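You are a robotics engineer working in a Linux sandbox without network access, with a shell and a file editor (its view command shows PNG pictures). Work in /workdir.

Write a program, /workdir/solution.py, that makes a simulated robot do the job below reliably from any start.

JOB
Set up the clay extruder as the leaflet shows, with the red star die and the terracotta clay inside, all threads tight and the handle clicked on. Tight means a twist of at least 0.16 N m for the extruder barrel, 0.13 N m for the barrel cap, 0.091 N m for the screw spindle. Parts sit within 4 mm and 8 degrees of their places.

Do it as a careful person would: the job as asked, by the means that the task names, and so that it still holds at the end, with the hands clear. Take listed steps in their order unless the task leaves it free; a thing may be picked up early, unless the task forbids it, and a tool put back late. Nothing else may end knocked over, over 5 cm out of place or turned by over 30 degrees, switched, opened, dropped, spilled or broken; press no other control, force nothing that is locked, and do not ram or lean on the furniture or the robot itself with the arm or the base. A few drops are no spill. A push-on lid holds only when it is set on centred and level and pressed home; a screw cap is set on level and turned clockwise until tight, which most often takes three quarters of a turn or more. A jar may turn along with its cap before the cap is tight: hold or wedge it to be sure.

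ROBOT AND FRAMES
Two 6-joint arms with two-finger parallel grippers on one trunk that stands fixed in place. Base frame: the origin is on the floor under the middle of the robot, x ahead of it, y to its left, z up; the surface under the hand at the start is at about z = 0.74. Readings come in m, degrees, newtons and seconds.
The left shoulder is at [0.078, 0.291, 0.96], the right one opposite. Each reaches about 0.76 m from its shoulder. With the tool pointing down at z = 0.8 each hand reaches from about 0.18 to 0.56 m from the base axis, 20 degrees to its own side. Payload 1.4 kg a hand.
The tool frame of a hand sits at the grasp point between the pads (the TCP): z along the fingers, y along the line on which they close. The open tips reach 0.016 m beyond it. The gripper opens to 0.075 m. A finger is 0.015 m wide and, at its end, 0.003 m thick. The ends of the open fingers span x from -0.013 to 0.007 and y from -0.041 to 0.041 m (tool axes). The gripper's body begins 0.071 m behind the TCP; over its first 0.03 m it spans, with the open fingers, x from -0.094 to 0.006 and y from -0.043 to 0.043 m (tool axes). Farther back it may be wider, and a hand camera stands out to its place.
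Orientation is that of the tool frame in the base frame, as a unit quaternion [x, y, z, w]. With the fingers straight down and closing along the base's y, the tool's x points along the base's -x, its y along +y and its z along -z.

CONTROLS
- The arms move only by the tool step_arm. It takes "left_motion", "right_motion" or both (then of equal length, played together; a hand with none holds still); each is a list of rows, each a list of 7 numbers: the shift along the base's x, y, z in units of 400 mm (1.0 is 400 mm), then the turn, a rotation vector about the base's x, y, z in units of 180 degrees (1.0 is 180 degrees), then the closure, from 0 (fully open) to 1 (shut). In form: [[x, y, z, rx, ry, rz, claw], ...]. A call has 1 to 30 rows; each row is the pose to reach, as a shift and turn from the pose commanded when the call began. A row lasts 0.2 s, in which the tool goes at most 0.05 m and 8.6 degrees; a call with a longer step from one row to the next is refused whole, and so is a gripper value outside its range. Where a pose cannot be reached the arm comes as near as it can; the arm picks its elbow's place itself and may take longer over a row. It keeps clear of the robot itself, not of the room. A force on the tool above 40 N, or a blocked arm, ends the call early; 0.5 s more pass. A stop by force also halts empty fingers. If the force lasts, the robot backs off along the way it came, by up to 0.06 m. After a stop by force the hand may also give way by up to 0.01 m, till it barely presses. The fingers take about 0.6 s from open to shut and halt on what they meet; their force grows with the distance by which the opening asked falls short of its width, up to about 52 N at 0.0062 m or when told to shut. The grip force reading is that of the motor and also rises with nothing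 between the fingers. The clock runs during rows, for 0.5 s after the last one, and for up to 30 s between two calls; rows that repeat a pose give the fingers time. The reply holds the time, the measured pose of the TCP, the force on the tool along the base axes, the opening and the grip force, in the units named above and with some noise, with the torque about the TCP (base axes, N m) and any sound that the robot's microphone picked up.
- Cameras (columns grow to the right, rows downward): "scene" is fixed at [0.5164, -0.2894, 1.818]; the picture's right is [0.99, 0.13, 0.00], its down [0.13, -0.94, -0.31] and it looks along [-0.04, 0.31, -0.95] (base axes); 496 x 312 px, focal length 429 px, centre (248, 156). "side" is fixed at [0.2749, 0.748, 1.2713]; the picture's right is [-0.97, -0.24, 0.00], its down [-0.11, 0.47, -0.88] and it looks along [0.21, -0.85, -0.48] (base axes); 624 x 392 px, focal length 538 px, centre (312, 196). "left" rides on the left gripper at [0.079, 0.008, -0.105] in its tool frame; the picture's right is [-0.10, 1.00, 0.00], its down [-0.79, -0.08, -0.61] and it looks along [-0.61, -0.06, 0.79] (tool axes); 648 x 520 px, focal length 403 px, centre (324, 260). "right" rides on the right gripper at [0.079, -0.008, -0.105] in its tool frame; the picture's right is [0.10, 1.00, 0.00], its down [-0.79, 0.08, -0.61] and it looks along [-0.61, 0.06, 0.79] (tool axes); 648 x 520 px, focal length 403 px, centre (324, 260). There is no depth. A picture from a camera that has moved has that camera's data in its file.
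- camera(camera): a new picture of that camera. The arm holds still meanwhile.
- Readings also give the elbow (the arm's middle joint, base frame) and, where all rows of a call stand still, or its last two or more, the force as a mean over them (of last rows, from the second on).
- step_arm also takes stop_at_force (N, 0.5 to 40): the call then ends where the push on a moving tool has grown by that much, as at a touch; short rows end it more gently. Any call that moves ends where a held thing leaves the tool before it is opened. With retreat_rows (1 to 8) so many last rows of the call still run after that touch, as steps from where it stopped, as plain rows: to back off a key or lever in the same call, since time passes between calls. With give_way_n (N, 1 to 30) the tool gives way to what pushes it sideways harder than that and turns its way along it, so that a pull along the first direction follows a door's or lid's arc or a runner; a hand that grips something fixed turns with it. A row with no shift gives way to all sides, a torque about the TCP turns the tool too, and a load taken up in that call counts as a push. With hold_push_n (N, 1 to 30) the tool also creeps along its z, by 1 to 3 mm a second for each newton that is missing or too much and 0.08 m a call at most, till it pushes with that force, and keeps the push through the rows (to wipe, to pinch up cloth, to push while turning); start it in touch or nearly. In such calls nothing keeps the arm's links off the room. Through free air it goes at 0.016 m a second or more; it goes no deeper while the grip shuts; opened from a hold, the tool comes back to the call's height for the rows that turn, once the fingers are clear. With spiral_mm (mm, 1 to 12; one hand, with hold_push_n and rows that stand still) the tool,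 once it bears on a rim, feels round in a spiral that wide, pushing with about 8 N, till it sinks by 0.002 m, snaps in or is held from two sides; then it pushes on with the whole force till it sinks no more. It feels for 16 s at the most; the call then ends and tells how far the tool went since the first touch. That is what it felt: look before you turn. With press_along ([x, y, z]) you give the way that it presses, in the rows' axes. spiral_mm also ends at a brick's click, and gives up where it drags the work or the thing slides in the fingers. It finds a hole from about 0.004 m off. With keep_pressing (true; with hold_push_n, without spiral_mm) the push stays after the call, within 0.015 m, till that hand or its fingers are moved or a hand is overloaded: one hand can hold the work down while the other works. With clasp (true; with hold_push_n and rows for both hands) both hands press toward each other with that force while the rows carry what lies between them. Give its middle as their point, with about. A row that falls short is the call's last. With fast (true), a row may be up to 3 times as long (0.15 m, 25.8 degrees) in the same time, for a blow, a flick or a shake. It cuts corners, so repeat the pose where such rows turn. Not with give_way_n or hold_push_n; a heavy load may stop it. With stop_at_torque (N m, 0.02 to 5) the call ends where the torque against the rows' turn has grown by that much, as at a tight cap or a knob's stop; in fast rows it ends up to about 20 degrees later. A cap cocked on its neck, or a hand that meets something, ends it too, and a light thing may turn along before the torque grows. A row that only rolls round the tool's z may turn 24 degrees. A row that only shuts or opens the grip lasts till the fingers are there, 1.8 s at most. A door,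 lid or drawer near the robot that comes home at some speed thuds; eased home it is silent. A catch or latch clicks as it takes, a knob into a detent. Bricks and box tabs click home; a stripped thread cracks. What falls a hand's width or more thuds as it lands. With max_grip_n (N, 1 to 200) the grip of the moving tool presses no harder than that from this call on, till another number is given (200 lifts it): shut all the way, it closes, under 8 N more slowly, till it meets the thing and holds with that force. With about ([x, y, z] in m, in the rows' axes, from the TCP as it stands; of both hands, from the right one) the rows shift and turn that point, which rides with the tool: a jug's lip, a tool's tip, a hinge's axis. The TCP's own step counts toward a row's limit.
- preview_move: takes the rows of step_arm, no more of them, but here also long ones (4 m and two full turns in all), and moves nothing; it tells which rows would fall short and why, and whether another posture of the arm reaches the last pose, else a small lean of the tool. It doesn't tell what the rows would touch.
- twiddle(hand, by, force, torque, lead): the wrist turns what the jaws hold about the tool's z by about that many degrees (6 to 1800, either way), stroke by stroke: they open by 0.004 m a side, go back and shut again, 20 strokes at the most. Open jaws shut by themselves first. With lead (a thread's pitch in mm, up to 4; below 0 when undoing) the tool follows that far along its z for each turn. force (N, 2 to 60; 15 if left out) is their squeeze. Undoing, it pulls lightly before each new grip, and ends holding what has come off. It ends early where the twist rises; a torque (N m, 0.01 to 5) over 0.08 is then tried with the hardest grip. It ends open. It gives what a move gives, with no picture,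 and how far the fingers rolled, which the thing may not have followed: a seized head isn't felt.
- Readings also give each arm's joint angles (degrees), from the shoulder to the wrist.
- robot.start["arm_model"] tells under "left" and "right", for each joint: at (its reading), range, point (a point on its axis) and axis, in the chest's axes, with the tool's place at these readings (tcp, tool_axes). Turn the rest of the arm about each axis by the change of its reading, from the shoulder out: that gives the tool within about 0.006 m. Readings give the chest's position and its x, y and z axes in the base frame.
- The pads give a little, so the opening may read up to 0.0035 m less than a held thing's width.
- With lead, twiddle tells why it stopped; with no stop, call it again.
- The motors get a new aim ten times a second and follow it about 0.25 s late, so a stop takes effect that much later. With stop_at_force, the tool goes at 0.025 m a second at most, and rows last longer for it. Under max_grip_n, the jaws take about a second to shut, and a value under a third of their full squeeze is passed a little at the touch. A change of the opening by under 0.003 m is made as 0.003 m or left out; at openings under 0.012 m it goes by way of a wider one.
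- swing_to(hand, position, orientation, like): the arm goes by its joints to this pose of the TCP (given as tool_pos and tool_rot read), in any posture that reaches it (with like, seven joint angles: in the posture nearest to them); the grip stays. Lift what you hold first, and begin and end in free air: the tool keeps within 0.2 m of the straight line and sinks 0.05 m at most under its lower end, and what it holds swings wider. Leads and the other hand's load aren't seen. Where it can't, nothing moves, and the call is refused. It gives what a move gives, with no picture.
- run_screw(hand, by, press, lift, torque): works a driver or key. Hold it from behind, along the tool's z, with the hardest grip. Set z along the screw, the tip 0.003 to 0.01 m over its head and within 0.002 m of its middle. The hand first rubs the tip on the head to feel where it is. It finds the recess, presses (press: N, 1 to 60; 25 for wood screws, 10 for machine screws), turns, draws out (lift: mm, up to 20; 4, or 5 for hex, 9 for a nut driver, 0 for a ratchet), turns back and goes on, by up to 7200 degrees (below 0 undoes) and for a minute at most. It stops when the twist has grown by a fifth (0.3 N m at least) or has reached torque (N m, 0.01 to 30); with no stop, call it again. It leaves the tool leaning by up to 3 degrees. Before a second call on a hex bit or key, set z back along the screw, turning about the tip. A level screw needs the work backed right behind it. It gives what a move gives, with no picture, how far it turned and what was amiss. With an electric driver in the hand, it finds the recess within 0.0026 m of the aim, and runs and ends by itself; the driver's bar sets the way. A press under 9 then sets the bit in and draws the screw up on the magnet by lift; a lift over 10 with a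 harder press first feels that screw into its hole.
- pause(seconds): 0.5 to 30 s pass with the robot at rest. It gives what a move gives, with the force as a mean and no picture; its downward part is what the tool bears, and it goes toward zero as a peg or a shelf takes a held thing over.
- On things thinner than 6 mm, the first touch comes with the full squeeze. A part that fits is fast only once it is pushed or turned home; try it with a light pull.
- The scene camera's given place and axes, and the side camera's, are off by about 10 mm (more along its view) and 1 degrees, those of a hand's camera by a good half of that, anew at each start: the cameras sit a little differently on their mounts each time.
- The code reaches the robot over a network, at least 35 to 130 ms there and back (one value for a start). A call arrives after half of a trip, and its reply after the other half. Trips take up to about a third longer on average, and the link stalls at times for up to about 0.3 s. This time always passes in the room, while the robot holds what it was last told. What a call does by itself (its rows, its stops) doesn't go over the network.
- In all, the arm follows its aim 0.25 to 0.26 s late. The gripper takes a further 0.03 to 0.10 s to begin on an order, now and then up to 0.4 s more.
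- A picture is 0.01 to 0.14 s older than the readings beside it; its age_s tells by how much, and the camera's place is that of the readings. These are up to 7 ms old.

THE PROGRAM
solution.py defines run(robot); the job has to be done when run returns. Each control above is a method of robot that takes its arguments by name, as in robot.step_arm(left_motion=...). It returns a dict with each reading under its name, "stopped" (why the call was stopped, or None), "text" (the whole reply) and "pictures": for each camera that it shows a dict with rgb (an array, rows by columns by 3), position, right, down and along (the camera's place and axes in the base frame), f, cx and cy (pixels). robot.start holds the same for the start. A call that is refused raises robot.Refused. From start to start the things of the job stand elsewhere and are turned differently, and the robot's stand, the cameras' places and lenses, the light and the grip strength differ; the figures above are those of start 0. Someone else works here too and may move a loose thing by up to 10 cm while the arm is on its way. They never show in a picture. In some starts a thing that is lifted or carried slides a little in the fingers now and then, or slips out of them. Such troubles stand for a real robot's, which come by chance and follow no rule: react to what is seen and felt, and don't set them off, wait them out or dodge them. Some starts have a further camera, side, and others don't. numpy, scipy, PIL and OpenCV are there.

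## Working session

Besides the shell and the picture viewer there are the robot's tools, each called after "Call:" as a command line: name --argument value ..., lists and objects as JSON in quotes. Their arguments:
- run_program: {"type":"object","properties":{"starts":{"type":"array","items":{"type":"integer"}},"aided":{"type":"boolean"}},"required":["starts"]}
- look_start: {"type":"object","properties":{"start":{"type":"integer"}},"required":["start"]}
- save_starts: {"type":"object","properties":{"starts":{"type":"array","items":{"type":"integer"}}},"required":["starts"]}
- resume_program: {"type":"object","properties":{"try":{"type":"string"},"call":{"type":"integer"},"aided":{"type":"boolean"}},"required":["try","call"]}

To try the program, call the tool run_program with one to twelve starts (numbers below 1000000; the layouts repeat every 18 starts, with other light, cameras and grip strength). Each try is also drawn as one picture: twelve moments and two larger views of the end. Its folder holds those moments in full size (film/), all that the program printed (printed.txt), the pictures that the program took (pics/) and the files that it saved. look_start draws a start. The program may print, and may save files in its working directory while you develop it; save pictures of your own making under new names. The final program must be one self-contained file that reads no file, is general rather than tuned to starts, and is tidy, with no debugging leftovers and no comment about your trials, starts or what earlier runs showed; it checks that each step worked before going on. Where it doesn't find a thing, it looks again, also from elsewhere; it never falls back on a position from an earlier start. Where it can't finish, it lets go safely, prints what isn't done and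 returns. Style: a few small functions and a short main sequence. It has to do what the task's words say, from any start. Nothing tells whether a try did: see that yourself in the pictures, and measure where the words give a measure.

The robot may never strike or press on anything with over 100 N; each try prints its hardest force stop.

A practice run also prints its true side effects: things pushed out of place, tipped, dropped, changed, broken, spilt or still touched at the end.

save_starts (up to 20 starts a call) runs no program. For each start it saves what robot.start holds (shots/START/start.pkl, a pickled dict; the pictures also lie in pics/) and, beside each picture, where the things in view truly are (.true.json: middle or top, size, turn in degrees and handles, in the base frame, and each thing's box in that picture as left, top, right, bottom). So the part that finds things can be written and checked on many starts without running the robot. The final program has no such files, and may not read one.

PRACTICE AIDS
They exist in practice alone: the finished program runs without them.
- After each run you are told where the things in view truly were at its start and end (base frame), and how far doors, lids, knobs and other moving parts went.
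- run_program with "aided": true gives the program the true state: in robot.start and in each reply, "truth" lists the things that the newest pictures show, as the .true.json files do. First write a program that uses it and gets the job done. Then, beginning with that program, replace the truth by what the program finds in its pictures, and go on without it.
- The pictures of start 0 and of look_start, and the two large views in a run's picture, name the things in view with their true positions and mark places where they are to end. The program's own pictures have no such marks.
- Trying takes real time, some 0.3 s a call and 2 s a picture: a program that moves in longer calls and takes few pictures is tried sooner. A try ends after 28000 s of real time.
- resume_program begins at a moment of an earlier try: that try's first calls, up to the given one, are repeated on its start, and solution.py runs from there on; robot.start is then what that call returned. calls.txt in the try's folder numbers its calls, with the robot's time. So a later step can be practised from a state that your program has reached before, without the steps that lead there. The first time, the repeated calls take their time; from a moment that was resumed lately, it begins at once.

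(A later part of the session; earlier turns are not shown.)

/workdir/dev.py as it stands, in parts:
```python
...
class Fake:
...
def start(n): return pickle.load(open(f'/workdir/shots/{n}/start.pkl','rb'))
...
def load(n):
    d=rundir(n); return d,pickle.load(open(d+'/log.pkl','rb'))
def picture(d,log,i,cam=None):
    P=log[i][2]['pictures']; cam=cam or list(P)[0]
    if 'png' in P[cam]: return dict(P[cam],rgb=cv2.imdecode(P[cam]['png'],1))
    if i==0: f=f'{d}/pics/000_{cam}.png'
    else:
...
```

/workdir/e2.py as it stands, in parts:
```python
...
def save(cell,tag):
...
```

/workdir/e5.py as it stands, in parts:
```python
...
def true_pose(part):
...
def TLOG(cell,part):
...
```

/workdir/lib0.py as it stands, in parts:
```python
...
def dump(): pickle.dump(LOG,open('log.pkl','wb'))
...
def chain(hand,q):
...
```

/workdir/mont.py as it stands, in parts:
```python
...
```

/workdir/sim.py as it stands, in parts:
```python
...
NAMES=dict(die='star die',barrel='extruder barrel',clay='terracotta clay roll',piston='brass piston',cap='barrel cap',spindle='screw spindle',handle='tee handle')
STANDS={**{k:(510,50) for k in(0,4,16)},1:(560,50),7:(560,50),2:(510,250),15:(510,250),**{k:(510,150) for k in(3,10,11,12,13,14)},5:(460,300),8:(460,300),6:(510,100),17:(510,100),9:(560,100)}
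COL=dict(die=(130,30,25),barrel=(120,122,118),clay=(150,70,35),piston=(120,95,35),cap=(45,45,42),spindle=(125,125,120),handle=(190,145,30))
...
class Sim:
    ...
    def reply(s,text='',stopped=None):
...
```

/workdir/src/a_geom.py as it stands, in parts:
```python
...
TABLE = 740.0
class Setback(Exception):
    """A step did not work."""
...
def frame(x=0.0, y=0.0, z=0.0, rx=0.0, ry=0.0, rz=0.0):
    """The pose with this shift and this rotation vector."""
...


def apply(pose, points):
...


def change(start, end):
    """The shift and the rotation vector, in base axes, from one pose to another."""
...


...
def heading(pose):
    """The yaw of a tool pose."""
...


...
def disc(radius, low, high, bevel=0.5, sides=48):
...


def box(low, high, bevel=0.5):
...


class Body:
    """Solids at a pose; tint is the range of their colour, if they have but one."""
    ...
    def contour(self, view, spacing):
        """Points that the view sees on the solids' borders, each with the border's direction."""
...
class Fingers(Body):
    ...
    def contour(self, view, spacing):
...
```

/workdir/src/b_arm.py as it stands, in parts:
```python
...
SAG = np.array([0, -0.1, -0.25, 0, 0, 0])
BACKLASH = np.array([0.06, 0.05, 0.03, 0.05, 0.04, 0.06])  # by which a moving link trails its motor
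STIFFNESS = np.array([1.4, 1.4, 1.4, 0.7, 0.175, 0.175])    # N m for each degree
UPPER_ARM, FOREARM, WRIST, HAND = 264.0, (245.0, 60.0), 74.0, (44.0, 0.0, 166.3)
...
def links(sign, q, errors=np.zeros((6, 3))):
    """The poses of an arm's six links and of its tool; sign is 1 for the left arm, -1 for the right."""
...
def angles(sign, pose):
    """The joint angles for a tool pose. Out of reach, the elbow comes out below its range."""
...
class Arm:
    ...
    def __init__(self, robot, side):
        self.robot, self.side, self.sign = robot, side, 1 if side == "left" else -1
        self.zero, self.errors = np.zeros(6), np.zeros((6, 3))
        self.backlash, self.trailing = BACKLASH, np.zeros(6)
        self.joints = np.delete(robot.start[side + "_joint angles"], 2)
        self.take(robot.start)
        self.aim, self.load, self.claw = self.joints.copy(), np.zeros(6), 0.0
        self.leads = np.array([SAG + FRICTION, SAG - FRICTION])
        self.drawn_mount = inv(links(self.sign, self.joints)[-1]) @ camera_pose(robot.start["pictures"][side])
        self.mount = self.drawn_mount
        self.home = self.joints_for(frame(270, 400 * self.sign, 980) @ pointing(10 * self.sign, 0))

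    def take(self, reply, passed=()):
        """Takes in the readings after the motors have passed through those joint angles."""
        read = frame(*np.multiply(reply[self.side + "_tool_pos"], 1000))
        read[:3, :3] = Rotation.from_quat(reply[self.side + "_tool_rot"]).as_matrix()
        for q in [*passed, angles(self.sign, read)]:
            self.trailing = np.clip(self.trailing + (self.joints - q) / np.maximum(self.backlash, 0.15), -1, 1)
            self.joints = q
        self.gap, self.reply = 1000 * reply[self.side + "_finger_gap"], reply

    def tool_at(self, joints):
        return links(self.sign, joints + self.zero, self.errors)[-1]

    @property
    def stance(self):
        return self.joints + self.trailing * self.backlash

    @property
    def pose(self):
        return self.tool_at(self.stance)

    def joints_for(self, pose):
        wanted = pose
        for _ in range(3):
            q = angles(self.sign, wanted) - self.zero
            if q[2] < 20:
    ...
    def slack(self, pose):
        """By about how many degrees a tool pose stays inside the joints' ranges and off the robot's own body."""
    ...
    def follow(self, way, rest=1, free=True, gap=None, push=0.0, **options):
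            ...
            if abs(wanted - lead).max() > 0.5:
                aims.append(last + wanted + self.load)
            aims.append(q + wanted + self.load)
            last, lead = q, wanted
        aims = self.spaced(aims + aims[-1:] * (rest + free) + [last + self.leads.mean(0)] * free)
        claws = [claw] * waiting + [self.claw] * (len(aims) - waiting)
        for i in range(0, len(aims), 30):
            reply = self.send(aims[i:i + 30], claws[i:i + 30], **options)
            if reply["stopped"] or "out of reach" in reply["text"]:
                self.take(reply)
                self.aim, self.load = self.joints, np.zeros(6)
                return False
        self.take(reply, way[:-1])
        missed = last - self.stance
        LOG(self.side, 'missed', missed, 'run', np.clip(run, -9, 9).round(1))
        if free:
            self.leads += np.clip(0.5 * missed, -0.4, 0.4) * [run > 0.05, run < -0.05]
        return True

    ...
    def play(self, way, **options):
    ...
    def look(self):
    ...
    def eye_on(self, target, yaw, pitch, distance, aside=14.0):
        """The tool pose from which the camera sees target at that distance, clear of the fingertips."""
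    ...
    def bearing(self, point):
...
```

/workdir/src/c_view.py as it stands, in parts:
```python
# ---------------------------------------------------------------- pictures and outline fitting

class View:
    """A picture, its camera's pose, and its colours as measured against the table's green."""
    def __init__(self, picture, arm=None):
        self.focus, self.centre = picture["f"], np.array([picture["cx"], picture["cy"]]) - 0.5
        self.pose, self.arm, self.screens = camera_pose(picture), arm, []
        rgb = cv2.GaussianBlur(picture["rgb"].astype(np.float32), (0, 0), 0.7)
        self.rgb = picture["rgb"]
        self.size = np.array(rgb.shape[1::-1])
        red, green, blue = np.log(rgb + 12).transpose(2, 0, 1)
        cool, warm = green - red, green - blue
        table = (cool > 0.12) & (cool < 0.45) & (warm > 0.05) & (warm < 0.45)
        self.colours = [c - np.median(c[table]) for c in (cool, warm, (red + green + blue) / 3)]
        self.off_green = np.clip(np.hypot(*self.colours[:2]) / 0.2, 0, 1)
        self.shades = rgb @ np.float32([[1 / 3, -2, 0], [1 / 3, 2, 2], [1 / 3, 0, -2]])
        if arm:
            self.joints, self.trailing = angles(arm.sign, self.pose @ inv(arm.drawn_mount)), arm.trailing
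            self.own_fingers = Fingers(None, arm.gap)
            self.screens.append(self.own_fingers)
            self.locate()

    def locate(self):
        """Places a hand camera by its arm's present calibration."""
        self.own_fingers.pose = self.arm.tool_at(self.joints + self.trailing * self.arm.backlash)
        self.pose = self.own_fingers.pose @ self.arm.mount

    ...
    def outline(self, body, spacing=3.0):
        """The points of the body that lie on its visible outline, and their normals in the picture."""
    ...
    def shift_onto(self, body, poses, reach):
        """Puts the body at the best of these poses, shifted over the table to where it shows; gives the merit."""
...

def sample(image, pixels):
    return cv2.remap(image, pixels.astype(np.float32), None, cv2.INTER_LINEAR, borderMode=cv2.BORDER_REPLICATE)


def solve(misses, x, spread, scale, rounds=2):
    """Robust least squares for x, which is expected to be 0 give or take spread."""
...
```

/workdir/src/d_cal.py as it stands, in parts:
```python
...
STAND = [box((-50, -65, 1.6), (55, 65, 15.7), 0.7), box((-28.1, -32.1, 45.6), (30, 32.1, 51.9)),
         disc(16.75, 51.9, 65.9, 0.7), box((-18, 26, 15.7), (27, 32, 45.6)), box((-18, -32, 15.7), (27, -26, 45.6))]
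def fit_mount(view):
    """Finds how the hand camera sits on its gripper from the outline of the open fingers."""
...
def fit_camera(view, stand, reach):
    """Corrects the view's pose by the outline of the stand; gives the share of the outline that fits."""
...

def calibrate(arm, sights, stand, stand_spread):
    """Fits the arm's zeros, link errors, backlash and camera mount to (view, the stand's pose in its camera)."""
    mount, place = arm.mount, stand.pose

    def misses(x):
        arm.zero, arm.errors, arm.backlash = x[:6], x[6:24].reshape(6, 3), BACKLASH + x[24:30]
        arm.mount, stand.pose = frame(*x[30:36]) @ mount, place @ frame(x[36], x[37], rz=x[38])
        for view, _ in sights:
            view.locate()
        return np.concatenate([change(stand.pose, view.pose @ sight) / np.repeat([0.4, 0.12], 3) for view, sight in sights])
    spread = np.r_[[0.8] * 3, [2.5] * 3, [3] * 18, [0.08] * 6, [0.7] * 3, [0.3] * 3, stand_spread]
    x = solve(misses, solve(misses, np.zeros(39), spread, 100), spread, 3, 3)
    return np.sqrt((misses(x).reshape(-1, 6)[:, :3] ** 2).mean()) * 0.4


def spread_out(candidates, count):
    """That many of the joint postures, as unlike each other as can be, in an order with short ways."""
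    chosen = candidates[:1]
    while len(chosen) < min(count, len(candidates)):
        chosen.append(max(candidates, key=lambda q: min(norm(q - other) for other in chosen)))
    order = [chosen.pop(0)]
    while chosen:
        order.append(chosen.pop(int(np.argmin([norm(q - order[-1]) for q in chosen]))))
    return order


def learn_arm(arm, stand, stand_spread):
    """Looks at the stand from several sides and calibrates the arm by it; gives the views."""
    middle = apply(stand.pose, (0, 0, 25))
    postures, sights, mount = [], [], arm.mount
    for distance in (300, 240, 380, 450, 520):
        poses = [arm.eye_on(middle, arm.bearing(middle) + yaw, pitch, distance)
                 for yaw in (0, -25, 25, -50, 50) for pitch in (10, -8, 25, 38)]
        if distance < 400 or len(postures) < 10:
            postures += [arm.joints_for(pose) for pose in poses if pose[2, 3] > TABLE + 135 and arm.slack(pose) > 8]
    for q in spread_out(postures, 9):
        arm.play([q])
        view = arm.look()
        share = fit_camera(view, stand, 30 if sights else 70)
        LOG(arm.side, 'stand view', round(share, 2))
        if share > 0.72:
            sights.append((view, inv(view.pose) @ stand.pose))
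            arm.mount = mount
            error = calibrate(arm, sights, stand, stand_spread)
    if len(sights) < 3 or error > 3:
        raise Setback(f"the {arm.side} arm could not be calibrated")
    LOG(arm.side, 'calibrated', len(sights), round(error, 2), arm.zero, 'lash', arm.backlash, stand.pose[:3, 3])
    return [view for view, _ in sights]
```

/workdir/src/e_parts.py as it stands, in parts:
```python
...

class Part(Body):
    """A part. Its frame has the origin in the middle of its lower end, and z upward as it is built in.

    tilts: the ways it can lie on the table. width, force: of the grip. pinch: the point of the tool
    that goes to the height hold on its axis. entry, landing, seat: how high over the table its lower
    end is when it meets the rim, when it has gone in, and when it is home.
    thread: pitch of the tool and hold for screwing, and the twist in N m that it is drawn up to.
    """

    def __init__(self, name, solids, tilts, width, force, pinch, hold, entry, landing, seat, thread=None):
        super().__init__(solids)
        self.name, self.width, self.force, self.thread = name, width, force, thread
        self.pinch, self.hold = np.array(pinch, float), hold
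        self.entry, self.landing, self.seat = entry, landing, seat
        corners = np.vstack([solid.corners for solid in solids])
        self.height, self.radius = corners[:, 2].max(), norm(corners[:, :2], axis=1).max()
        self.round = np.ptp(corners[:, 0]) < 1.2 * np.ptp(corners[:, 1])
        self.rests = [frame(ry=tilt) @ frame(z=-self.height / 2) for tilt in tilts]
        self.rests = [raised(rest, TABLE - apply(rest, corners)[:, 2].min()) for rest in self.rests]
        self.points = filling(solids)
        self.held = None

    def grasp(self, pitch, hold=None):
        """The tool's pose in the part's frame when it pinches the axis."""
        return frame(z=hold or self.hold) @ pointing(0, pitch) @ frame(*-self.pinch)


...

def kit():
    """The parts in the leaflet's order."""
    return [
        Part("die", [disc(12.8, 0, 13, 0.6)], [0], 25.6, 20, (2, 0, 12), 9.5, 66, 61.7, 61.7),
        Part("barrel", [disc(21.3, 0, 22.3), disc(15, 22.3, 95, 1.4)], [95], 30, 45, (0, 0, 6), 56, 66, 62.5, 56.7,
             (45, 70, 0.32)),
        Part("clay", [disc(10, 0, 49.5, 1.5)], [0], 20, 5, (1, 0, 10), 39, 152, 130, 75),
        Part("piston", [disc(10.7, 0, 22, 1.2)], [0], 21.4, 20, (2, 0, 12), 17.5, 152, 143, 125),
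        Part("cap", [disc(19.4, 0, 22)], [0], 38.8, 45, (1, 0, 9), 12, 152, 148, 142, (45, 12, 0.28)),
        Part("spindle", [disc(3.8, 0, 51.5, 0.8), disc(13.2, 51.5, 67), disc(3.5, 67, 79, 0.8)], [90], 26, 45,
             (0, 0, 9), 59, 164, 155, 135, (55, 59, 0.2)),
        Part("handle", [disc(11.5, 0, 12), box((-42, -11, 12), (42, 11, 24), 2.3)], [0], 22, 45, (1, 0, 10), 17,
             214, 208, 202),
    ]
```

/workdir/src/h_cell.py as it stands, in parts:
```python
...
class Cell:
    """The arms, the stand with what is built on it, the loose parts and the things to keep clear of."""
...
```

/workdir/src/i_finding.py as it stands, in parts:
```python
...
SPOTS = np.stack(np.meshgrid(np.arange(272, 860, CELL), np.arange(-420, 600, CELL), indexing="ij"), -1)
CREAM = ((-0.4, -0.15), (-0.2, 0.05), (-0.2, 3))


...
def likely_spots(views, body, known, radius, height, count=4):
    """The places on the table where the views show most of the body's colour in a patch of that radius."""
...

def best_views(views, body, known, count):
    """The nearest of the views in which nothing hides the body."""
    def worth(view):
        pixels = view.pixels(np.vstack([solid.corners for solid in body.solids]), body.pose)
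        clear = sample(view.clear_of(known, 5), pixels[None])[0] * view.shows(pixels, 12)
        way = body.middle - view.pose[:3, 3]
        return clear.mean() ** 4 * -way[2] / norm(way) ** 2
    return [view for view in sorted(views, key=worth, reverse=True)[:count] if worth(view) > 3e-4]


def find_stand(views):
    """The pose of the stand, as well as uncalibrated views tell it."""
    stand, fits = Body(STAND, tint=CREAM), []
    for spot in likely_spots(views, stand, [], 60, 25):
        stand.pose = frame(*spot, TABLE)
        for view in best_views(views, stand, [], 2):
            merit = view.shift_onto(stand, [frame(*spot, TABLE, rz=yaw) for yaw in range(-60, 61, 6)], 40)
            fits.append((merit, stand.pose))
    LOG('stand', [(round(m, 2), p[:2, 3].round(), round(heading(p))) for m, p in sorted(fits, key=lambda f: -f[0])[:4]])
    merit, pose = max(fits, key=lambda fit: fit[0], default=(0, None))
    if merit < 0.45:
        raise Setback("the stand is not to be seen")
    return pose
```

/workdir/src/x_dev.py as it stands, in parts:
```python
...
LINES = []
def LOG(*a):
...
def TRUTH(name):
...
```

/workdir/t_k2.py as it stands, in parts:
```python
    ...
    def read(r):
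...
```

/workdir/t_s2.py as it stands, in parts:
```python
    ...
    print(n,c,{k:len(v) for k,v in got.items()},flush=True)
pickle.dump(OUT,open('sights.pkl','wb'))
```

```bash
cd /workdir; sed -i 's/1:(560,50),7:(560,50)/1:(560,50),7:(510,100)/' t_plan.py sim.py; cat > t_s3.py <<'E'
from dev import *
OUT=pickle.load(open('sights.pkl','rb'))
rows=[]
for n,o in OUT.items():
  for side,S in o['sights'].items():
    if len(S)<6: continue
    sg=1 if side=='left' else -1
    def tool(x,q): return links(sg,q+x[:6],x[6:24].reshape(6,3))[-1]
    def misses(x):
        return np.concatenate([change(o['stand'],tool(x,q+t*(BACKLASH+x[24:30]))@frame(*x[30:36])@o['mount'][side]@s)/np.repeat([.4,.12],3) for q,t,s in S])
    sp=np.r_[[2]*3,[3]*3,[8]*18,[.08]*6,[.7]*3,[.3]*3]
    x=solve(misses,solve(misses,np.zeros(36),sp,100),sp,3,2)
    q=np.mean([s[0] for s in S],0); d=inv(links(sg,q)[-1])@tool(x,q)
    e=change(np.eye(4),d)
    rows.append((sg,*x[:6],*e,*x[6:24]))
    print(n,side[0],'zero',x[:6].round(1),'tool err',e.round(1),'rms',np.sqrt((misses(x).reshape(-1,6)**2).mean(0)).round(1),flush=True)
np.save('v/rows.npy',rows)
E
time python3 t_s3.py
```

```text
0 l zero [-0.4  0.2  0.1  0.2 -1.7 -1. ] tool err [ 3.1 -0.1 -0.3  1.5  0.4  0.6] rms [0.6 1.5 0.4 1.1 1.  0.8]
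0 r zero [-1.1 -0.4 -0.1 -2.  -0.8  1.4] tool err [-0.4  6.2 -4.  -0.6 -2.4  2.5] rms [0.9 1.3 0.3 1.  0.7 1.2]
1 l zero [-0.8  0.5  0.3  1.8 -1.4  0.1] tool err [ 5.   4.   2.   1.4  2.3 -1. ] rms [0.9 1.3 0.2 0.6 0.5 0.6]
1 r zero [-0.4  0.2 -0.7 -0.9  0.4  0.7] tool err [-0.5  3.7 -3.1  0.6 -1.4  1. ] rms [0.6 1.1 0.1 1.  1.2 0.9]
2 l zero [-0.1  0.   0.  -1.4  0.2 -0.8] tool err [-0.3 -0.7 -3.  -0.4 -1.3  0.8] rms [0.4 1.9 0.3 0.9 0.5 1.2]
2 r zero [-0.4  0.8  0.6  1.7  1.8 -2.4] tool err [ 7.2 -8.7  5.1  1.4  3.4 -1.7] rms [1.9 2.1 0.6 0.7 0.6 1.5]
3 l zero [ 0.6 -0.4  0.5  2.3  3.1 -2.1] tool err [ 2.6  5.1  1.9 -2.9  2.6  2.7] rms [0.7 1.  0.5 0.8 1.1 1. ]
3 r zero [ 0.1  0.2 -0.1 -0.6  2.6  2.7] tool err [ 0.4  4.1 -1.6  2.5 -0.7  2.7] rms [1.6 1.2 0.6 0.8 0.7 1. ]
4 l zero [-0.1  0.4 -0.3 -1.3 -0.1  0.7] tool err [ 0.9 -3.1 -1.3 -0.  -1.2 -0.7] rms [0.8 1.5 0.7 1.3 1.1 0.5]
4 r zero [-0.7 -0.1 -0.2 -0.5 -0.3 -0.7] tool err [ 0.7  2.  -1.7  0.2 -0.9 -0.1] rms [1.1 1.6 0.3 0.9 0.6 1.4]
5 l zero [-0.3 -0.4 -0.5  0.1 -2.4  0.6] tool err [-0.  -1.8 -1.3  2.3 -0.9 -0.9] rms [0.3 1.  0.5 1.3 1.1 0.9]
5 r zero [-0.2  0.3  0.4  2.4  1.  -0.9] tool err [11.2 -7.4  2.2  0.5  3.1 -0.4] rms [1.4 0.9 0.4 0.8 0.9 1.3]
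6 l zero [-0.4  0.3  0.3  0.7 -0.5 -2.5] tool err [2.6 2.  1.2 0.5 1.3 2.1] rms [0.5 1.7 0.6 1.6 1.6 1.7]
6 r zero [-0.7  0.3 -0.5 -1.7 -0.2  1.6] tool err [-1.8  5.8 -2.6  0.3 -2.   2.2] rms [0.6 0.6 0.5 1.  0.7 1.2]
7 l zero [-1.  -0.2 -0.3 -1.5 -3.  -1.4] tool err [ 2.2 -1.8 -2.8  2.6 -2.1  0.5] rms [0.8 0.7 0.4 0.9 0.8 0.9]
7 r zero [0.  0.6 0.3 3.1 0.1 1.7] tool err [ 9.6 -8.3  3.2  0.1  4.   1.7] rms [1.4 1.3 0.3 1.1 0.7 0.9]
8 l zero [-0.1 -0.4  0.8  1.9  0.8 -0.2] tool err [ 2.3  0.7  0.7 -1.   2.2  0. ] rms [0.5 1.7 0.1 1.3 1.  1. ]
8 r zero [0.5 0.4 0.1 0.1 0.5 0.4] tool err [ 3.6 -2.3  1.1  0.2  0.7  0.1] rms [0.9 0.6 0.5 1.  0.8 1.7]
9 l zero [ 0.7  0.2 -0.1  1.6  3.4 -2.9] tool err [ 0.5  1.5  1.5 -3.1  1.8  3.6] rms [0.4 1.2 0.3 0.9 1.5 1.1]
9 r zero [-1.4  0.9  0.5  2.7 -0.6  0.9] tool err [  9.5 -11.8   6.9   0.5   4.2   1.9] rms [0.8 0.9 0.6 0.8 0.9 1. ]
10 l zero [ 0.1 -0.3 -0.5 -1.6  0.8 -2.4] tool err [-0.6 -2.5 -2.8 -1.  -2.3  2.6] rms [0.6 1.4 0.4 0.5 0.5 1.1]
10 r zero [-0.2  0.3  0.2  1.9 -0.3  2.4] tool err [ 6.  -7.2  2.3  0.2  2.4  2.4] rms [1.6 0.8 0.9 1.3 1.  1.1]
11 l zero [-0.3  0.2  0.8  1.7  1.3  3. ] tool err [ 2.9  4.5  3.3 -1.8  2.5 -3.3] rms [0.4 2.1 0.4 0.7 0.5 1.6]
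11 r zero [-0.1  0.2 -0.3 -1.1  0.7 -2. ] tool err [-2.3  2.7 -0.9  0.8 -1.1 -1.9] rms [1.  1.7 0.7 1.  0.6 0.7]
12 l zero [-0.3  0.  -0.6 -1.8 -0.8 -0.6] tool err [ 0.3 -3.2 -2.9  0.5 -2.4  0.5] rms [0.7 0.9 0.3 0.6 0.9 1.1]
12 r zero [-0.1  0.4  0.3  2.2  1.3  4.4] tool err [ 9.1 -6.2  3.6  1.8  2.7  4.3] rms [1.  0.3 0.7 0.8 0.9 0.8]
14 l zero [ 0.2 -0.1  0.5  1.5  2.3  3. ] tool err [ 2.9  2.2  1.4 -2.2  1.9 -2.9] rms [0.7 1.1 0.7 0.9 0.8 1.3]
14 r zero [-0.4  0.5 -0.1  0.5  0.4  3.8] tool err [ 5.3 -0.  -0.3  0.5  0.9  4.2] rms [0.9 1.2 1.6 1.5 0.6 1.1]
15 l zero [-0.1 -0.1  0.7  1.3  0.8 -0.1] tool err [ 3.3  1.9  1.4 -0.9  1.9 -0. ] rms [0.3 1.3 0.2 0.7 0.7 1.3]
15 r zero [-1.5  0.5  0.2  0.6 -1.7  0.7] tool err [ 7.1 -2.8  0.2 -1.1  1.1  2. ] rms [1.3 1.3 0.5 0.7 0.5 1. ]
16 l zero [ 0.4  0.6  0.2  2.9  1.8 -3.3] tool err [ 5.3  7.   4.1 -1.   3.9  3.5] rms [0.4 1.3 0.9 0.5 0.5 0.7]
16 r zero [-0.6  0.1 -0.5 -1.3 -0.7 -0.7] tool err [-0.7  4.1 -2.1 -0.  -1.8 -0.3] rms [1.1 1.7 0.6 1.  0.8 1.2]
17 l zero [ 0.5  0.2  0.2  2.5  2.5 -0.2] tool err [ 3.4  5.7  1.9 -2.3  3.   0.8] rms [0.6 1.  0.4 0.9 1.3 1.1]
17 r zero [-0.2 -0.3 -0.4  0.   0.5 -1. ] tool err [ 0.8  2.3 -1.1  0.6 -0.7 -0.8] rms [1.5 1.7 0.8 1.  1.5 1.2]
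real	0m46.640s
user	0m46.576s
sys	0m0.181s
```

```bash
cd /workdir; cat > t_s4.py <<'E'
from dev import *
OUT=pickle.load(open('sights.pkl','rb'))
def fit(o,side,S,sp):
    sg=1 if side=='left' else -1; use=np.nonzero(sp)[0]
    def full(y): x=np.zeros(len(sp)); x[use]=y; return x
    def misses(y,S=S):
        x=full(y); M=frame(*x[30:36])@o['mount'][side]
        return np.concatenate([change(o['stand'],links(sg,q+t*(BACKLASH+x[24:30])+x[:6],x[6:24].reshape(6,3))[-1]@M@s)/np.repeat([.4,.12],3) for q,t,s in S])
    y=solve(misses,np.zeros(len(use)),sp[use],100,2); r=misses(y)
    J=np.array([(misses(y+d*1e-3)-r)*1e3 for d in np.diag(sp[use])]).T
    A=J.T@J+np.eye(len(use)); ev=r@r+((y/sp[use])**2).sum()+np.linalg.slogdet(A)[1]
    loo=[]
    for k in range(len(S)):
        Jk=J[6*k:6*k+6]; H=Jk@inv(A)@Jk.T; loo.append(np.linalg.solve(np.eye(6)-H,r[6*k:6*k+6])*np.repeat([.4,.12],3))
    return full(y),ev,np.array(loo)
P=dict(old=np.r_[[.8]*3,[2.5]*3,[3]*18,[.08]*6,[.7]*3,[.3]*3],
 base=np.r_[[.8]*3,[2.5]*3,12,12,4,[0]*15,[.08]*6,[.7]*3,[.3]*3],
 base1=np.r_[[.8]*3,[2.5]*3,12,12,4,[1]*15,[.08]*6,[.7]*3,[.3]*3],
 base_nolash=np.r_[[.8]*3,[2.5]*3,12,12,4,[0]*15,[0]*6,[.7]*3,[.3]*3],
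 base_tight=np.r_[[.4]*3,[2.5]*3,12,12,4,[0]*15,[.08]*6,[1.5]*3,[.3]*3])
for name,sp in P.items():
    E=0;Lo=[];X=[]
    for n,o in list(OUT.items()):
        for side,S in o['sights'].items():
            if len(S)<6: continue
            x,ev,loo=fit(o,side,S,sp); E+=ev; Lo.append(loo); X.append(x)
    Lo=np.vstack(Lo); X=np.array(X); print(name,round(E),'loo rms',np.sqrt((Lo**2).mean(0)),'med',np.median(abs(Lo),0))
    if name=='base':
        for k in (0,1): print(' mean',X[k::2].mean(0)[np.nonzero(sp)],'\n sd',X[k::2].std(0)[np.nonzero(sp)])
        print(np.c_[X[:12,:9]].round(1))
E
time python3 t_s4.py
```

```text
old 5896 loo rms [1.06 1.08 0.68 0.17 0.17 0.18] med [0.63 0.8  0.43 0.12 0.1  0.13]
base 6746 loo rms [1.21 1.07 0.96 0.19 0.21 0.17] med [0.72 0.73 0.65 0.12 0.12 0.13]
 mean [-0.03  0.28  0.1   0.42  0.31 -0.49  1.18 -0.18  0.79 -0.08 -0.02 -0.04 -0.03 -0.05 -0.03 -0.29  0.09 -1.03 -0.1  -0.25 -0.01] 
 sd [0.46 0.22 0.35 1.88 1.83 1.78 8.1  3.15 2.16 0.05 0.06 0.05 0.06 0.05 0.05 0.51 0.39 0.71 0.18 0.25 0.06]
 mean [-0.43  0.71 -0.14  0.09  0.04  0.8  -2.47 -0.65  2.7  -0.11 -0.06 -0.05 -0.04 -0.02 -0.01  0.74  0.35 -0.46  0.1  -0.12 -0.04] 
 sd [0.51 0.34 0.34 2.1  1.03 1.89 8.79 2.82 1.47 0.04 0.05 0.04 0.02 0.05 0.04 0.76 0.72 0.48 0.25 0.17 0.11]
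[[ -0.4   0.4   0.4  -0.4  -1.8  -0.9  -0.4   3.2   3.2]
 [ -0.9   0.4   0.1  -3.1  -1.    1.5 -15.5  -0.5   4.8]
 [ -0.6   0.7   0.2   1.6  -1.5   0.4   7.2   3.3   4.1]
 [ -0.4   0.8  -0.3  -1.9   0.3   0.7 -10.8   0.9   4.8]
 [ -0.4   0.1   0.6  -1.9   0.2  -1.1  -6.5  -3.8   4.4]
 [ -0.6   1.6  -1.    2.6   1.5  -2.3   3.2   3.1   2.6]
 [  0.7   0.2  -0.3   2.5   3.   -1.9   7.6  -3.3  -3.4]
 [  0.2   0.7  -0.2  -1.1   2.4   2.7  -8.4   1.7   4. ]
 [  0.    0.3  -0.2  -1.4  -0.2   0.9  -7.2   2.8   1.4]
 [ -0.7   0.4   0.3  -1.6  -0.4  -0.7  -8.7   2.    3.6]
 [ -0.5   0.    0.5  -1.2  -2.3   0.5  -2.8   3.    1.3]
 [  0.1   0.5  -0.    2.4   0.9  -0.7   6.8  -1.4   0.1]]
base1 5944 loo rms [1.06 1.06 0.72 0.17 0.18 0.17] med [0.64 0.8  0.44 0.11 0.11 0.13]
base_nolash 8054 loo rms [1.29 1.23 0.89 0.18 0.22 0.18] med [0.77 0.86 0.55 0.11 0.11 0.12]
base_tight 6638 loo rms [1.19 1.06 0.95 0.19 0.21 0.17] med [0.73 0.78 0.65 0.11 0.11 0.13]
real	1m30.557s
user	1m30.455s
sys	0m0.196s
```

```bash
cd /workdir; python3 - <<'E'
s=open('t_s4.py').read()
a=s.index('P=dict('); b=s.index('for name,sp')
s=s[:a]+'''P=dict(mix=np.r_[[.6]*3,[2.5]*3,10,4,4,[2]*15,[.08]*6,[.7]*3,[.3]*3],mix0=np.r_[[.6]*3,[2.5]*3,10,4,4,[2]*15,[0]*6,[.7]*3,[.3]*3])
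BACKLASH=BACKLASH*0
'''+s[b:].replace("name=='base'","name=='mix'").replace("        print(np.c_[X[:12,:9]].round(1))\n","")
open('t_s4.py','w').write(s)
E
time python3 t_s4.py
```

```text
mix 5700 loo rms [1.04 1.08 0.69 0.17 0.17 0.18] med [0.62 0.83 0.42 0.11 0.11 0.13]
 mean [-0.08  0.08  0.04  0.7   0.42 -0.58 -0.54  0.51 -1.27  0.15  0.15 -0.32  0.08  0.15  0.91  0.76  0.15  0.18 -1.18  0.15  0.65  0.26 -1.96  0.65 -0.03  0.   -0.    0.02 -0.03  0.   -0.45  0.38  0.03
 -0.02 -0.26 -0.05] 
 sd [0.45 0.19 0.17 1.88 1.82 1.74 7.38 3.04 1.44 1.08 0.28 0.36 0.54 0.28 1.   0.57 0.28 0.49 0.94 0.28 0.55 0.81 1.18 0.55 0.05 0.04 0.04 0.03 0.04 0.04 0.52 0.38 0.1  0.17 0.24 0.06]
 mean [-0.48  0.34 -0.05  0.4   0.25  0.72 -3.13 -3.84 -0.49 -0.37  0.13 -0.12  0.93  0.13  2.35  1.31  0.13  0.5  -0.27  0.13  0.22  0.56  2.98  0.22 -0.04  0.    0.01  0.02  0.02  0.04  0.35  0.05  0.07
 -0.08 -0.15  0.  ] 
 sd [0.47 0.23 0.14 1.96 1.01 1.84 8.18 2.2  1.67 1.02 0.55 0.42 0.58 0.55 0.66 1.07 0.55 0.49 0.91 0.55 0.84 1.46 1.51 0.84 0.04 0.03 0.03 0.02 0.05 0.04 0.58 0.47 0.18 0.27 0.17 0.07]
mix0 5998 loo rms [1.05 1.1  0.55 0.16 0.16 0.18] med [0.57 0.79 0.33 0.1  0.1  0.13]
real	0m59.280s
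user	0m59.305s
sys	0m0.168s
```

```bash
cd /workdir; python3 - <<'E'
def sub(f,a,b,n=1):
    s=open(f).read(); assert a in s,(f,a); open(f,'w').write(s.replace(a,b,n))
f='src/b_arm.py'
sub(f,'''BACKLASH = np.array([0.06, 0.05, 0.03, 0.05, 0.04, 0.06])  # by which a moving link trails its motor
''','')
sub(f,'''        self.backlash, self.trailing = BACKLASH, np.zeros(6)
        self.joints = np.delete(robot.start[side + "_joint angles"], 2)
''','')
sub(f,'''    def take(self, reply, passed=()):
        """Takes in the readings after the motors have passed through those joint angles."""
''','''    def take(self, reply):
''')
sub(f,'''        for q in [*passed, angles(self.sign, read)]:
            self.trailing = np.clip(self.trailing + (self.joints - q) / np.maximum(self.backlash, 0.15), -1, 1)
            self.joints = q
        self.gap, self.reply = 1000 * reply[self.side + "_finger_gap"], reply
''','''        self.joints, self.gap, self.reply = angles(self.sign, read), 1000 * reply[self.side + "_finger_gap"], reply
''')
sub(f,'''    @property
    def stance(self):
        return self.joints + self.trailing * self.backlash

''','')
sub(f,'''            if reply["stopped"] or "out of reach" in reply["text"]:
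                self.take(reply)
''','''            self.take(reply)
            if reply["stopped"] or "out of reach" in reply["text"]:
''')
sub(f,'''        self.take(reply, way[:-1])
''','')
for g in ('b_arm','j_handling'):
    s=open(f'src/{g}.py').read().replace('.stance','.joints'); open(f'src/{g}.py','w').write(s)
f='src/c_view.py'
sub(f,'self.joints, self.trailing = angles(arm.sign, self.pose @ inv(arm.drawn_mount)), arm.trailing','self.joints = angles(arm.sign, self.pose @ inv(arm.drawn_mount))')
sub(f,'self.arm.tool_at(self.joints + self.trailing * self.arm.backlash)','self.arm.tool_at(self.joints)')
s=open('src/d_cal.py').read()
s=s[:s.index('def calibrate(')]+'''def spread_out(candidates, count):
    """That many of the joint postures, as unlike each other as can be, in an order with short ways."""
    chosen = candidates[:1]
    while len(chosen) < min(count, len(candidates)):
        chosen.append(max(candidates, key=lambda q: min(norm(q - other) for other in chosen)))
    order = [chosen.pop(0)]
    while chosen:
        order.append(chosen.pop(int(np.argmin([norm(q - order[-1]) for q in chosen]))))
    return order


def views_round(arm, target):
    """Pictures of the target from several sides."""
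    postures = []
    for distance in (300, 240, 380, 450, 520):
        poses = [arm.eye_on(target, arm.bearing(target) + yaw, pitch, distance)
                 for yaw in (0, -25, 25, -50, 50) for pitch in (10, -8, 25, 38)]
        if distance < 400 or len(postures) < 10:
            postures += [arm.joints_for(pose) for pose in poses if pose[2, 3] > TABLE + 135 and arm.slack(pose) > 8]
    for q in spread_out(postures, 9):
        arm.play([q])
        yield arm.look()


def calibrate(arm, stand, views, stand_spread):
    """Fits the arm's zeros, link errors and camera mount, and the stand's place, to pictures of the stand."""
    mount, place, sights = arm.mount, stand.pose, []
    spread = np.r_[[0.6] * 3, [2.5] * 3, 12, 8, 4, [2] * 15, [0.7] * 3, [0.3] * 3, stand_spread]

    def misses(x):
        arm.zero, arm.errors, arm.mount = x[:6], x[6:24].reshape(6, 3), frame(*x[24:30]) @ mount
        stand.pose = place @ frame(x[30], x[31], rz=x[32])
        return np.ravel([change(stand.pose, arm.tool_at(q) @ arm.mount @ sight) / np.repeat([0.6, 0.14], 3)
                         for q, sight in sights])
    x, error = np.zeros(len(spread)), 0
    for view in itertools.chain(best_views(views, stand, 2), views_round(arm, stand.middle)):
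        view.locate()
        share = fit_camera(view, stand, 30 if sights else 80)
        LOG(arm.side, 'stand view', round(share, 2))
        if share > 0.72:
            sights.append((view.joints, inv(view.pose) @ stand.pose))
            x = solve(misses, solve(misses, x, spread, 100, 1), spread, 3, 1)
            error = np.median(abs(misses(x)))
    LOG(arm.side, 'calibrated', len(sights), round(error, 2), arm.zero, stand.pose[:3, 3], round(heading(stand.pose), 1))
    if len(sights) < 4 or error > 3:
        raise Setback(f"the {arm.side} arm could not be calibrated")


'''
open('src/d_cal.py','w').write(s)
s=open('src/i_finding.py').read()
a=s.index('def best_views'); b=s.index('def find_stand')
s=s[:a]+s[b:]
s=s.replace('best_views(views, stand, [], 2)','best_views(views, stand, 2)')
open('src/i_finding.py','w').write(s)
sub('src/c_view.py','def sample(','''def best_views(views, body, count):
    """The nearest and steepest of the views in which nothing hides the body."""
    def worth(view):
        way = body.middle - view.pose[:3, 3]
        return (len(view.outline(body)[0]) / max(len(body.contour(view, 3)), 1)) ** 4 * -way[2] / norm(way) ** 2
    return [view for view in sorted(views, key=worth, reverse=True)[:count] if worth(view) > 3e-4]


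def sample(''')
E
cat > t_s5.py <<'E'
"""cache calibrated survey views of the setup runs"""
import dev,time
from dev import *
dev.LOUD=False
OUT=pickle.load(open('sights.pkl','rb'))
for n in map(int,sys.argv[1:]):
    d,log=load(OUT[n]['dir']); t0=time.time(); dev.LINES.clear()
    st=dict(log[0][2],pictures={c:picture(d,log,0,c) for c in ('left','right')}); cell=Cell(Fake(st)); L,R=cell.left,cell.right; A=dict(left=L,right=R)
    for a in (L,R): fit_mount(View(st['pictures'][a.side],a))
    P={s:[picture(d,log,i) for i,l in enumerate(log) if l[0]=='camera' and l[1]['camera']==s] for s in A}
    V=dict(left=[View(p,L) for p in P['left'][:4]],right=[View(p,R) for p in P['right'][:2]])
    dev.views_round=lambda arm,t:(View(p,arm) for p in P[arm.side][len(V[arm.side]):])
    stand=Body(STAND,find_stand(V['left']),CREAM)
    try: calibrate(L,stand,V['left'],[40,40,8]); calibrate(R,stand,V['right'],[.01]*3)
    except Setback as e: print(e)
    print(n,round(time.time()-t0),'s',' '.join(l.split()[-1] for l in dev.LINES if 'stand view' in l),[l.split()[3:5] for l in dev.LINES if 'calibrated' in l],change(OUT[n]['stand'],stand.pose)[[0,1,5]],flush=True)
    for a in (L,R): a.robot=None; a.reply=None
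    pickle.dump(dict(arms=A and {s:a.__dict__ for s,a in A.items()},pics=[(s,p) for s in A for p in P[s][:len(V[s])]],stand=stand.pose,true_stand=OUT[n]['stand'],truth=OUT[n]['truth']),open(f'v/survey{n}.pkl','wb'))
E
(python3 t_s5.py 0 1 2 3 4 5 6 7 8 > /tmp/o1 2>&1 &  python3 t_s5.py 9 10 11 12 13 14 15 16 17 > /tmp/o2 2>&1; wait; cat /tmp/o1 /tmp/o2)
```

```text
0 17 s 0.83 0.83 0.82 0.83 0.8 0.91 0.93 0.83 0.83 0.88 0.91 0.76 0.73 0.81 0.86 0.89 0.85 0.85 0.81 0.75 0.85 0.9 [['11', '0.55'], ['11', '0.52']] [ 0.36 -7.57 -0.6 ]
1 16 s 0.86 0.89 0.54 0.93 0.95 0.84 0.92 0.91 0.88 0.55 0.85 0.8 0.8 0.9 0.89 0.91 0.89 0.89 0.88 0.93 0.83 0.91 [['9', '0.45'], ['11', '0.66']] [ -5.53 -13.44  -1.  ]
2 14 s 0.89 0.76 0.89 0.87 0.81 0.82 0.81 0.71 0.85 0.81 0.68 0.83 0.87 0.86 0.85 0.76 0.78 0.88 0.82 0.85 0.81 [['9', '0.5'], ['10', '0.81']] [ 4.66  0.13 -0.16]
3 15 s 0.94 0.91 0.95 0.85 0.9 0.86 0.81 0.89 0.88 0.91 0.88 0.91 0.92 0.92 0.87 0.87 0.88 0.91 0.92 0.88 0.82 [['11', '0.55'], ['10', '0.69']] [-2.45  4.69  0.53]
4 17 s 0.86 0.87 0.81 0.83 0.83 0.83 0.82 0.91 0.86 0.86 0.9 0.8 0.79 0.88 0.88 0.85 0.84 0.87 0.84 0.82 0.86 0.9 [['11', '0.74'], ['11', '0.56']] [ 8.34 -7.07 -0.58]
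5 15 s 0.84 0.74 0.92 0.89 0.72 0.85 0.86 0.83 0.83 0.68 0.84 0.86 0.89 0.89 0.81 0.85 0.83 0.81 0.86 0.85 0.86 [['9', '0.74'], ['10', '0.76']] [ 2.32 -5.6  -0.36]
6 16 s 0.93 0.88 0.84 0.79 0.82 0.83 0.79 0.84 0.88 0.87 0.95 0.8 0.85 0.83 0.86 0.85 0.86 0.84 0.81 0.8 0.73 [['11', '0.75'], ['10', '0.66']] [-0.72 -5.55 -0.44]
7 16 s 0.89 0.88 0.85 0.84 0.93 0.9 0.91 0.85 0.85 0.89 0.85 0.81 0.87 0.86 0.76 0.89 0.87 0.84 0.8 0.81 0.97 [['11', '0.49'], ['10', '0.66']] [ 10.44 -13.44  -1.02]
8 15 s 0.89 0.88 0.95 0.96 0.81 0.75 0.91 0.85 0.92 0.86 0.9 0.82 0.88 0.89 0.83 0.87 0.79 0.85 0.89 0.81 0.85 [['11', '0.58'], ['10', '0.75']] [-7.01  0.03 -0.07]
9 16 s 0.89 0.87 0.86 0.88 0.85 0.9 0.96 0.86 0.9 0.87 0.87 0.83 0.87 0.86 0.84 0.85 0.86 0.87 0.82 0.8 0.9 [['11', '0.56'], ['10', '0.47']] [-0.58  9.66  0.35]
10 16 s 0.8 0.88 0.84 0.81 0.85 0.84 0.86 0.78 0.89 0.86 0.9 0.84 0.87 0.8 0.76 0.88 0.85 0.86 0.89 0.87 0.93 [['11', '0.41'], ['10', '0.71']] [11.5   2.67  0.05]
11 15 s 0.89 0.89 0.81 0.8 0.83 0.84 0.81 0.66 0.76 0.82 0.91 0.9 0.87 0.83 0.85 0.87 0.81 0.83 0.87 0.86 0.87 [['10', '0.55'], ['10', '0.72']] [-6.25 -3.9  -0.3 ]
12 15 s 0.91 0.87 0.85 0.78 0.87 0.83 0.85 0.81 0.91 0.86 0.86 0.88 0.9 0.85 0.8 0.94 0.87 0.91 0.89 0.88 0.85 [['11', '0.6'], ['10', '0.84']] [10.57 -3.71 -0.17]
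the right arm could not be calibrated
13 10 s 0.92 0.92 0.83 0.82 0.95 0.93 0.84 0.9 0.89 0.88 0.88 [['11', '0.59'], ['0', '0']] [ -6.43 -12.45  -0.74]
14 16 s 0.94 0.93 0.89 0.83 0.87 0.84 0.85 0.79 0.85 0.84 0.85 0.81 0.85 0.81 0.83 0.83 0.74 0.8 0.81 0.86 0.87 [['11', '0.62'], ['10', '0.71']] [-1.68 -0.29  0.28]
15 16 s 0.91 0.8 0.92 0.91 0.93 0.88 0.9 0.84 0.86 0.85 0.83 0.96 0.91 0.91 0.91 0.88 0.88 0.88 0.89 0.91 0.81 [['11', '0.58'], ['10', '0.77']] [-4.19 -1.81 -0.  ]
16 16 s 0.77 0.87 0.86 0.92 0.91 0.81 0.88 0.82 0.86 0.87 0.88 0.79 0.86 0.83 0.87 0.85 0.83 0.82 0.8 0.79 0.8 [['11', '0.6'], ['10', '0.71']] [-5.7   1.98  0.31]
17 16 s 0.91 0.89 0.88 0.89 0.84 0.94 0.98 0.84 0.9 0.89 0.87 0.88 0.88 0.85 0.87 0.91 0.9 0.89 0.85 0.9 0.94 [['11', '0.5'], ['10', '0.75']] [-6.12  0.22  0.18]
```

```bash
cd /workdir; python3 - <<'E'
def sub(f,a,b,n=1):
    s=open(f).read(); assert a in s,(f,a); open(f,'w').write(s.replace(a,b,n))
s=open('src/e_parts.py').read()
s=s[:s.index('def kit():')]+'''def kit():
    """The parts in the leaflet's order."""
    return [
        Part("die", [disc(12.8, 0, 13, 0.6)], RED, [0], 25.6, 20, (2, 0, 12), 9.5, 66, 61.7, 61.7),
        Part("barrel", [disc(21.3, 0, 22.3), disc(15, 22.3, 95, 1.4)], STEEL, [95], 30, 45, (0, 0, 6), 56,
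             66, 62.5, 56.7, Thread(2, 45, 70, 0.32)),
        Part("clay", [disc(10, 0, 49.5, 1.5)], TERRACOTTA, [0], 20, 5, (1, 0, 10), 39, 152, 130, 75),
        Part("piston", [disc(10.7, 0, 22, 1.2)], YELLOW, [0], 21.4, 20, (2, 0, 12), 17.5, 152, 143, 125),
        Part("cap", [disc(19.4, 0, 22)], BLACK, [0], 38.8, 45, (1, 0, 9), 12, 152, 148, 142, Thread(2, 45, 12, 0.28)),
        Part("spindle", [disc(3.8, 0, 51.5, 0.8), disc(13.2, 51.5, 67), disc(3.5, 67, 79, 0.8)], STEEL, [90], 26, 45,
             (0, 0, 9), 59, 164, 160.3, 148.4, Thread(3, 55, 59, 0.2)),
        Part("handle", [disc(11.5, 0, 12), box((-42, -11, 12), (42, 11, 24), 2.3)], YELLOW, [0], 22, 45, (1, 0, 10), 17,
             227.4, 218, 216),
    ]


'''
s=s.replace('''class Part(Body):''','''# Tints: the ranges of coolness, warmth and lightness, as measured against the table.
RED, TERRACOTTA = ((-3, -0.6), (-0.3, 0.12), (-3, 3)), ((-1.15, -0.65), (0.25, 0.8), (-3, 3))
YELLOW, BLACK = ((-0.7, -0.2), (0.45, 3), (-3, 3)), ((-0.45, -0.1), (-0.35, 0.05), (-3, -0.3))
STEEL, CREAM = ((-0.4, 0), (-0.3, 0.05), (-3, 3)), ((-0.4, -0.15), (-0.2, 0.05), (-0.2, 3))

Thread = collections.namedtuple("Thread", "lead pitch hold twist")   # pitch, hold: of the grasp; twist in N m


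class Part(Body):''')
s=s.replace('name, solids, tilts,','name, solids, tint, tilts,').replace('super().__init__(solids)','super().__init__(solids, tint=tint)')
s=s.replace('''    thread: pitch of the tool and hold for screwing, and the twist in N m that it is drawn up to.
''','')
s=s.replace('''    def grasp(self''','''    def lyings(self, spot, step):
        """The poses in which it can lie at that spot of the table, step degrees apart."""
        return [frame(*spot, rz=yaw) @ rest for rest in self.rests
                for yaw in ((0,) if self.round and abs(rest[2, 2]) > 0.7 else range(0, 360, step))]

    def grasp(self''')
open('src/e_parts.py','w').write(s)
sub('src/i_finding.py','''CREAM = ((-0.4, -0.15), (-0.2, 0.05), (-0.2, 3))
''','')
s=open('src/i_finding.py').read()
s+='''def find_part(views, part, known):
    """The pose of a loose part on the table, or None."""
    fits = []
    for spot in likely_spots(views, part, known, max(part.radius, part.height / 4), part.rests[0][2, 3] - TABLE + 8):
        part.pose = frame(*spot) @ part.rests[0]
        seen = [(view.shift_onto(part, part.lyings(spot, 15), 16), part.pose) for view in best_views(views, part, 3)]
        if seen:
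            fits.append((sum(merit for merit, _ in seen) / (len(seen) + 0.3), max(seen, key=lambda fit: fit[0])[1]))
    merit, pose = max(fits, key=lambda fit: fit[0], default=(0, None))
    LOG('find', part.name, [(round(float(m), 2), *p[:2, 3].round().astype(int).tolist()) for m, p in sorted(fits, key=lambda f: -f[0])])
    return pose if merit > 0.3 else None


'''
open('src/i_finding.py','w').write(s)
E
cat > t_s6.py <<'E'
import dev,time
from dev import *
dev.LOUD=False
exec(open('e5.py').read().split('def TLOG')[0])
def survey_of(n):
    global TRUTH
    S=pickle.load(open(f'v/survey{n}.pkl','rb')); cell=Cell(Fake(start(0))); TRUTH=S['truth'].get
    for a in (cell.left,cell.right): a.__dict__.update(S['arms'][a.side])
    cell.tower.pose=S['stand']; views=[View(p,getattr(cell,s)) for s,p in S['pics']]
    return cell,views,S['stand']@inv(S['true_stand']),S
if __name__=='__main__':
  for n in map(int,sys.argv[1:]):
    cell,views,F,S=survey_of(n); known=[cell.tower]; out=[]; t0=time.time()
    for v in views: v.screens=v.screens+[cell.tower]
    for p in sorted(cell.parts,key=lambda p:-len(p.points)):
        dev.LINES.clear(); p.pose=find_part(views,p,known); tp=F@true_pose(p); ms=eval(dev.LINES[-1].split(p.name)[1])
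        if p.pose is None: out.append(f'{p.name[:3]} NONE {ms[:2]} true {tp[:2,3].round()}'); continue
        known.append(p); e=p.middle-apply(tp,(0,0,p.height/2))
        k=0 if not p.round else 2; ang=math.degrees(math.acos(min(1,abs(p.pose[:3,k]@tp[:3,k]) if k==0 else p.pose[:3,k]@tp[:3,k])))
        out.append(f"{p.name[:3]} {ms[0][0]}/{ms[1][0] if len(ms)>1 else 0} {norm(e):.0f}"+(f" a{ang:.0f}" if ang>1 else '')+('!!!' if norm(e)>14 or ang>20 else ''))
    print(n,' | '.join(out),round(time.time()-t0),'s',flush=True)
E
cat > two.sh <<'E'
#!/bin/bash
# two.sh script : runs on the 18 layouts in two processes
python3 $1 0 1 2 3 4 5 6 7 8 > /tmp/o1 2>&1 &  python3 $1 9 10 11 12 13 14 15 16 17 > /tmp/o2 2>&1; wait; cat /tmp/o1 /tmp/o2
E
chmod +x two.sh; ./two.sh t_s6.py
```

```text
0 bar 0.34/0.33 6 a3 | han 0.51/0.15 1 a5 | cap 0.64/0.0 2 | spi 0.51/0.33 5 | cla 0.6/0.17 4 | die 0.67/0.0 2 | pis 0.64/0.03 3 5 s
1 bar 0.32/0.31 462 a111!!! | han 0.49/0.18 0 a4 | cap 0.54/0.14 2 | spi 0.31/0.31 132 a150!!! | cla 0.6/0.35 3 | die 0.68/0.0 1 | pis 0.65/0.0 5 5 s
2 bar 0.38/0.29 11 a3 | han 0.54/0.25 3 a4 | cap 0.61/0.12 2 | spi 0.42/0.38 10 a7 | cla 0.63/0.15 1 | die 0.69/0.16 1 | pis 0.56/0.18 2 5 s
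3 bar 0.31/0.25 510 a82!!! | han 0.6/0.24 1 a4 | cap 0.61/0.17 2 | spi 0.36/0.34 734 a123!!! | cla 0.66/0.15 8 | die 0.69/0.0 1 | pis 0.71/0.25 2 5 s
4 bar 0.31/0.27 375 a27!!! | han 0.6/0.11 3 | cap 0.62/0.01 2 | spi 0.52/0.26 5 | cla 0.64/0.0 6 | die 0.69/0.0 1 | pis 0.65/0.04 2 5 s
5 bar 0.32/0.28 5 a7 | han 0.64/0.25 3 | cap 0.56/0.08 4 | spi 0.39/0.35 2 a5 | cla 0.68/0.0 2 | die 0.7/0.56 1 | pis 0.68/0.19 0 5 s
6 bar 0.36/0.27 399 a125!!! | han 0.51/0.22 2 a5 | cap 0.66/0.07 1 | spi NONE [(0.28, 693, -101), (0.24, 692, -20)] true [582. 277.] | cla 0.63/0.33 2 | die 0.7/0.0 1 | pis 0.63/0.05 1 5 s
7 bar 0.35/0.29 545 a69!!! | han 0.61/0.15 0 a2 | cap 0.61/0.02 1 | spi 0.31/0.26 366 a178!!! | cla 0.56/0.25 1 | die 0.72/0.0 2 | pis 0.66/0.04 0 4 s
8 bar NONE [(0.27, 485, -251), (0.24, 688, -396)] true [298. 359.] | han 0.62/0.24 4 | cap 0.61/0.14 5 | spi 0.35/0.31 459 a118!!! | cla 0.56/0.0 2 | die 0.75/0.49 1 | pis 0.62/0.2 5 3 s
9 bar 0.37/0.3 6 | han 0.42/0.17 2 a8 | cap 0.65/0.02 1 | spi 0.38/0.31 651 a163!!! | cla 0.69/0.14 1 | die 0.72/0.0 1 | pis 0.68/0.42 2 4 s
10 bar 0.38/0.31 2 a6 | han 0.55/0.09 2 a5 | cap 0.61/0.11 2 | spi 0.4/0.33 2 a2 | cla 0.67/0.11 3 | die 0.68/0.26 3 | pis 0.43/0.19 1 4 s
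11 bar 0.4/0.28 6 a3 | han 0.39/0.14 1 a7 | cap 0.58/0.08 2 | spi 0.47/0.28 4 a3 | cla 0.61/0.15 1 | die 0.7/0.0 1 | pis 0.67/0.02 2 4 s
12 bar 0.46/0.39 7 a10 | han 0.61/0.19 2 | cap 0.59/0.07 2 | spi 0.56/0.37 3 a3 | cla 0.61/0.0 1 | die 0.68/0.25 4 | pis 0.66/0.21 2 5 s
13 bar NONE [(0.29, 344, 159), (0.27, 521, -399)] true [351. 168.] | han 0.5/0.1 2 a7 | cap 0.62/0.17 1 | spi 0.4/0.37 3 a2 | cla 0.63/0.0 8 | die 0.6/0.26 2 | pis 0.63/0.39 2 3 s
14 bar 0.45/0.4 6 a1 | han 0.47/0.21 0 a5 | cap 0.59/0.0 1 | spi 0.44/0.27 5 a8 | cla 0.6/0.11 1 | die 0.7/0.0 3 | pis 0.67/0.05 3 4 s
15 bar NONE [(0.28, 338, 324), (0.26, 712, -430)] true [359. 236.] | han 0.61/0.18 2 a3 | cap 0.62/0.18 3 | spi 0.37/0.32 739 a98!!! | cla 0.66/0.51 4 | die 0.69/0.17 5 | pis 0.68/0.15 4 5 s
16 bar 0.32/0.31 3 a8 | han 0.46/0.13 4 a3 | cap 0.66/0.06 4 | spi 0.41/0.27 4 a5 | cla 0.64/0.12 3 | die 0.69/0.0 4 | pis 0.52/0.0 2 5 s
17 bar 0.4/0.31 5 a3 | han 0.46/0.13 1 a7 | cap 0.63/0.03 1 | spi 0.51/0.32 2 a5 | cla 0.64/0.0 2 | die 0.73/0.0 1 | pis 0.7/0.05 2 5 s
```

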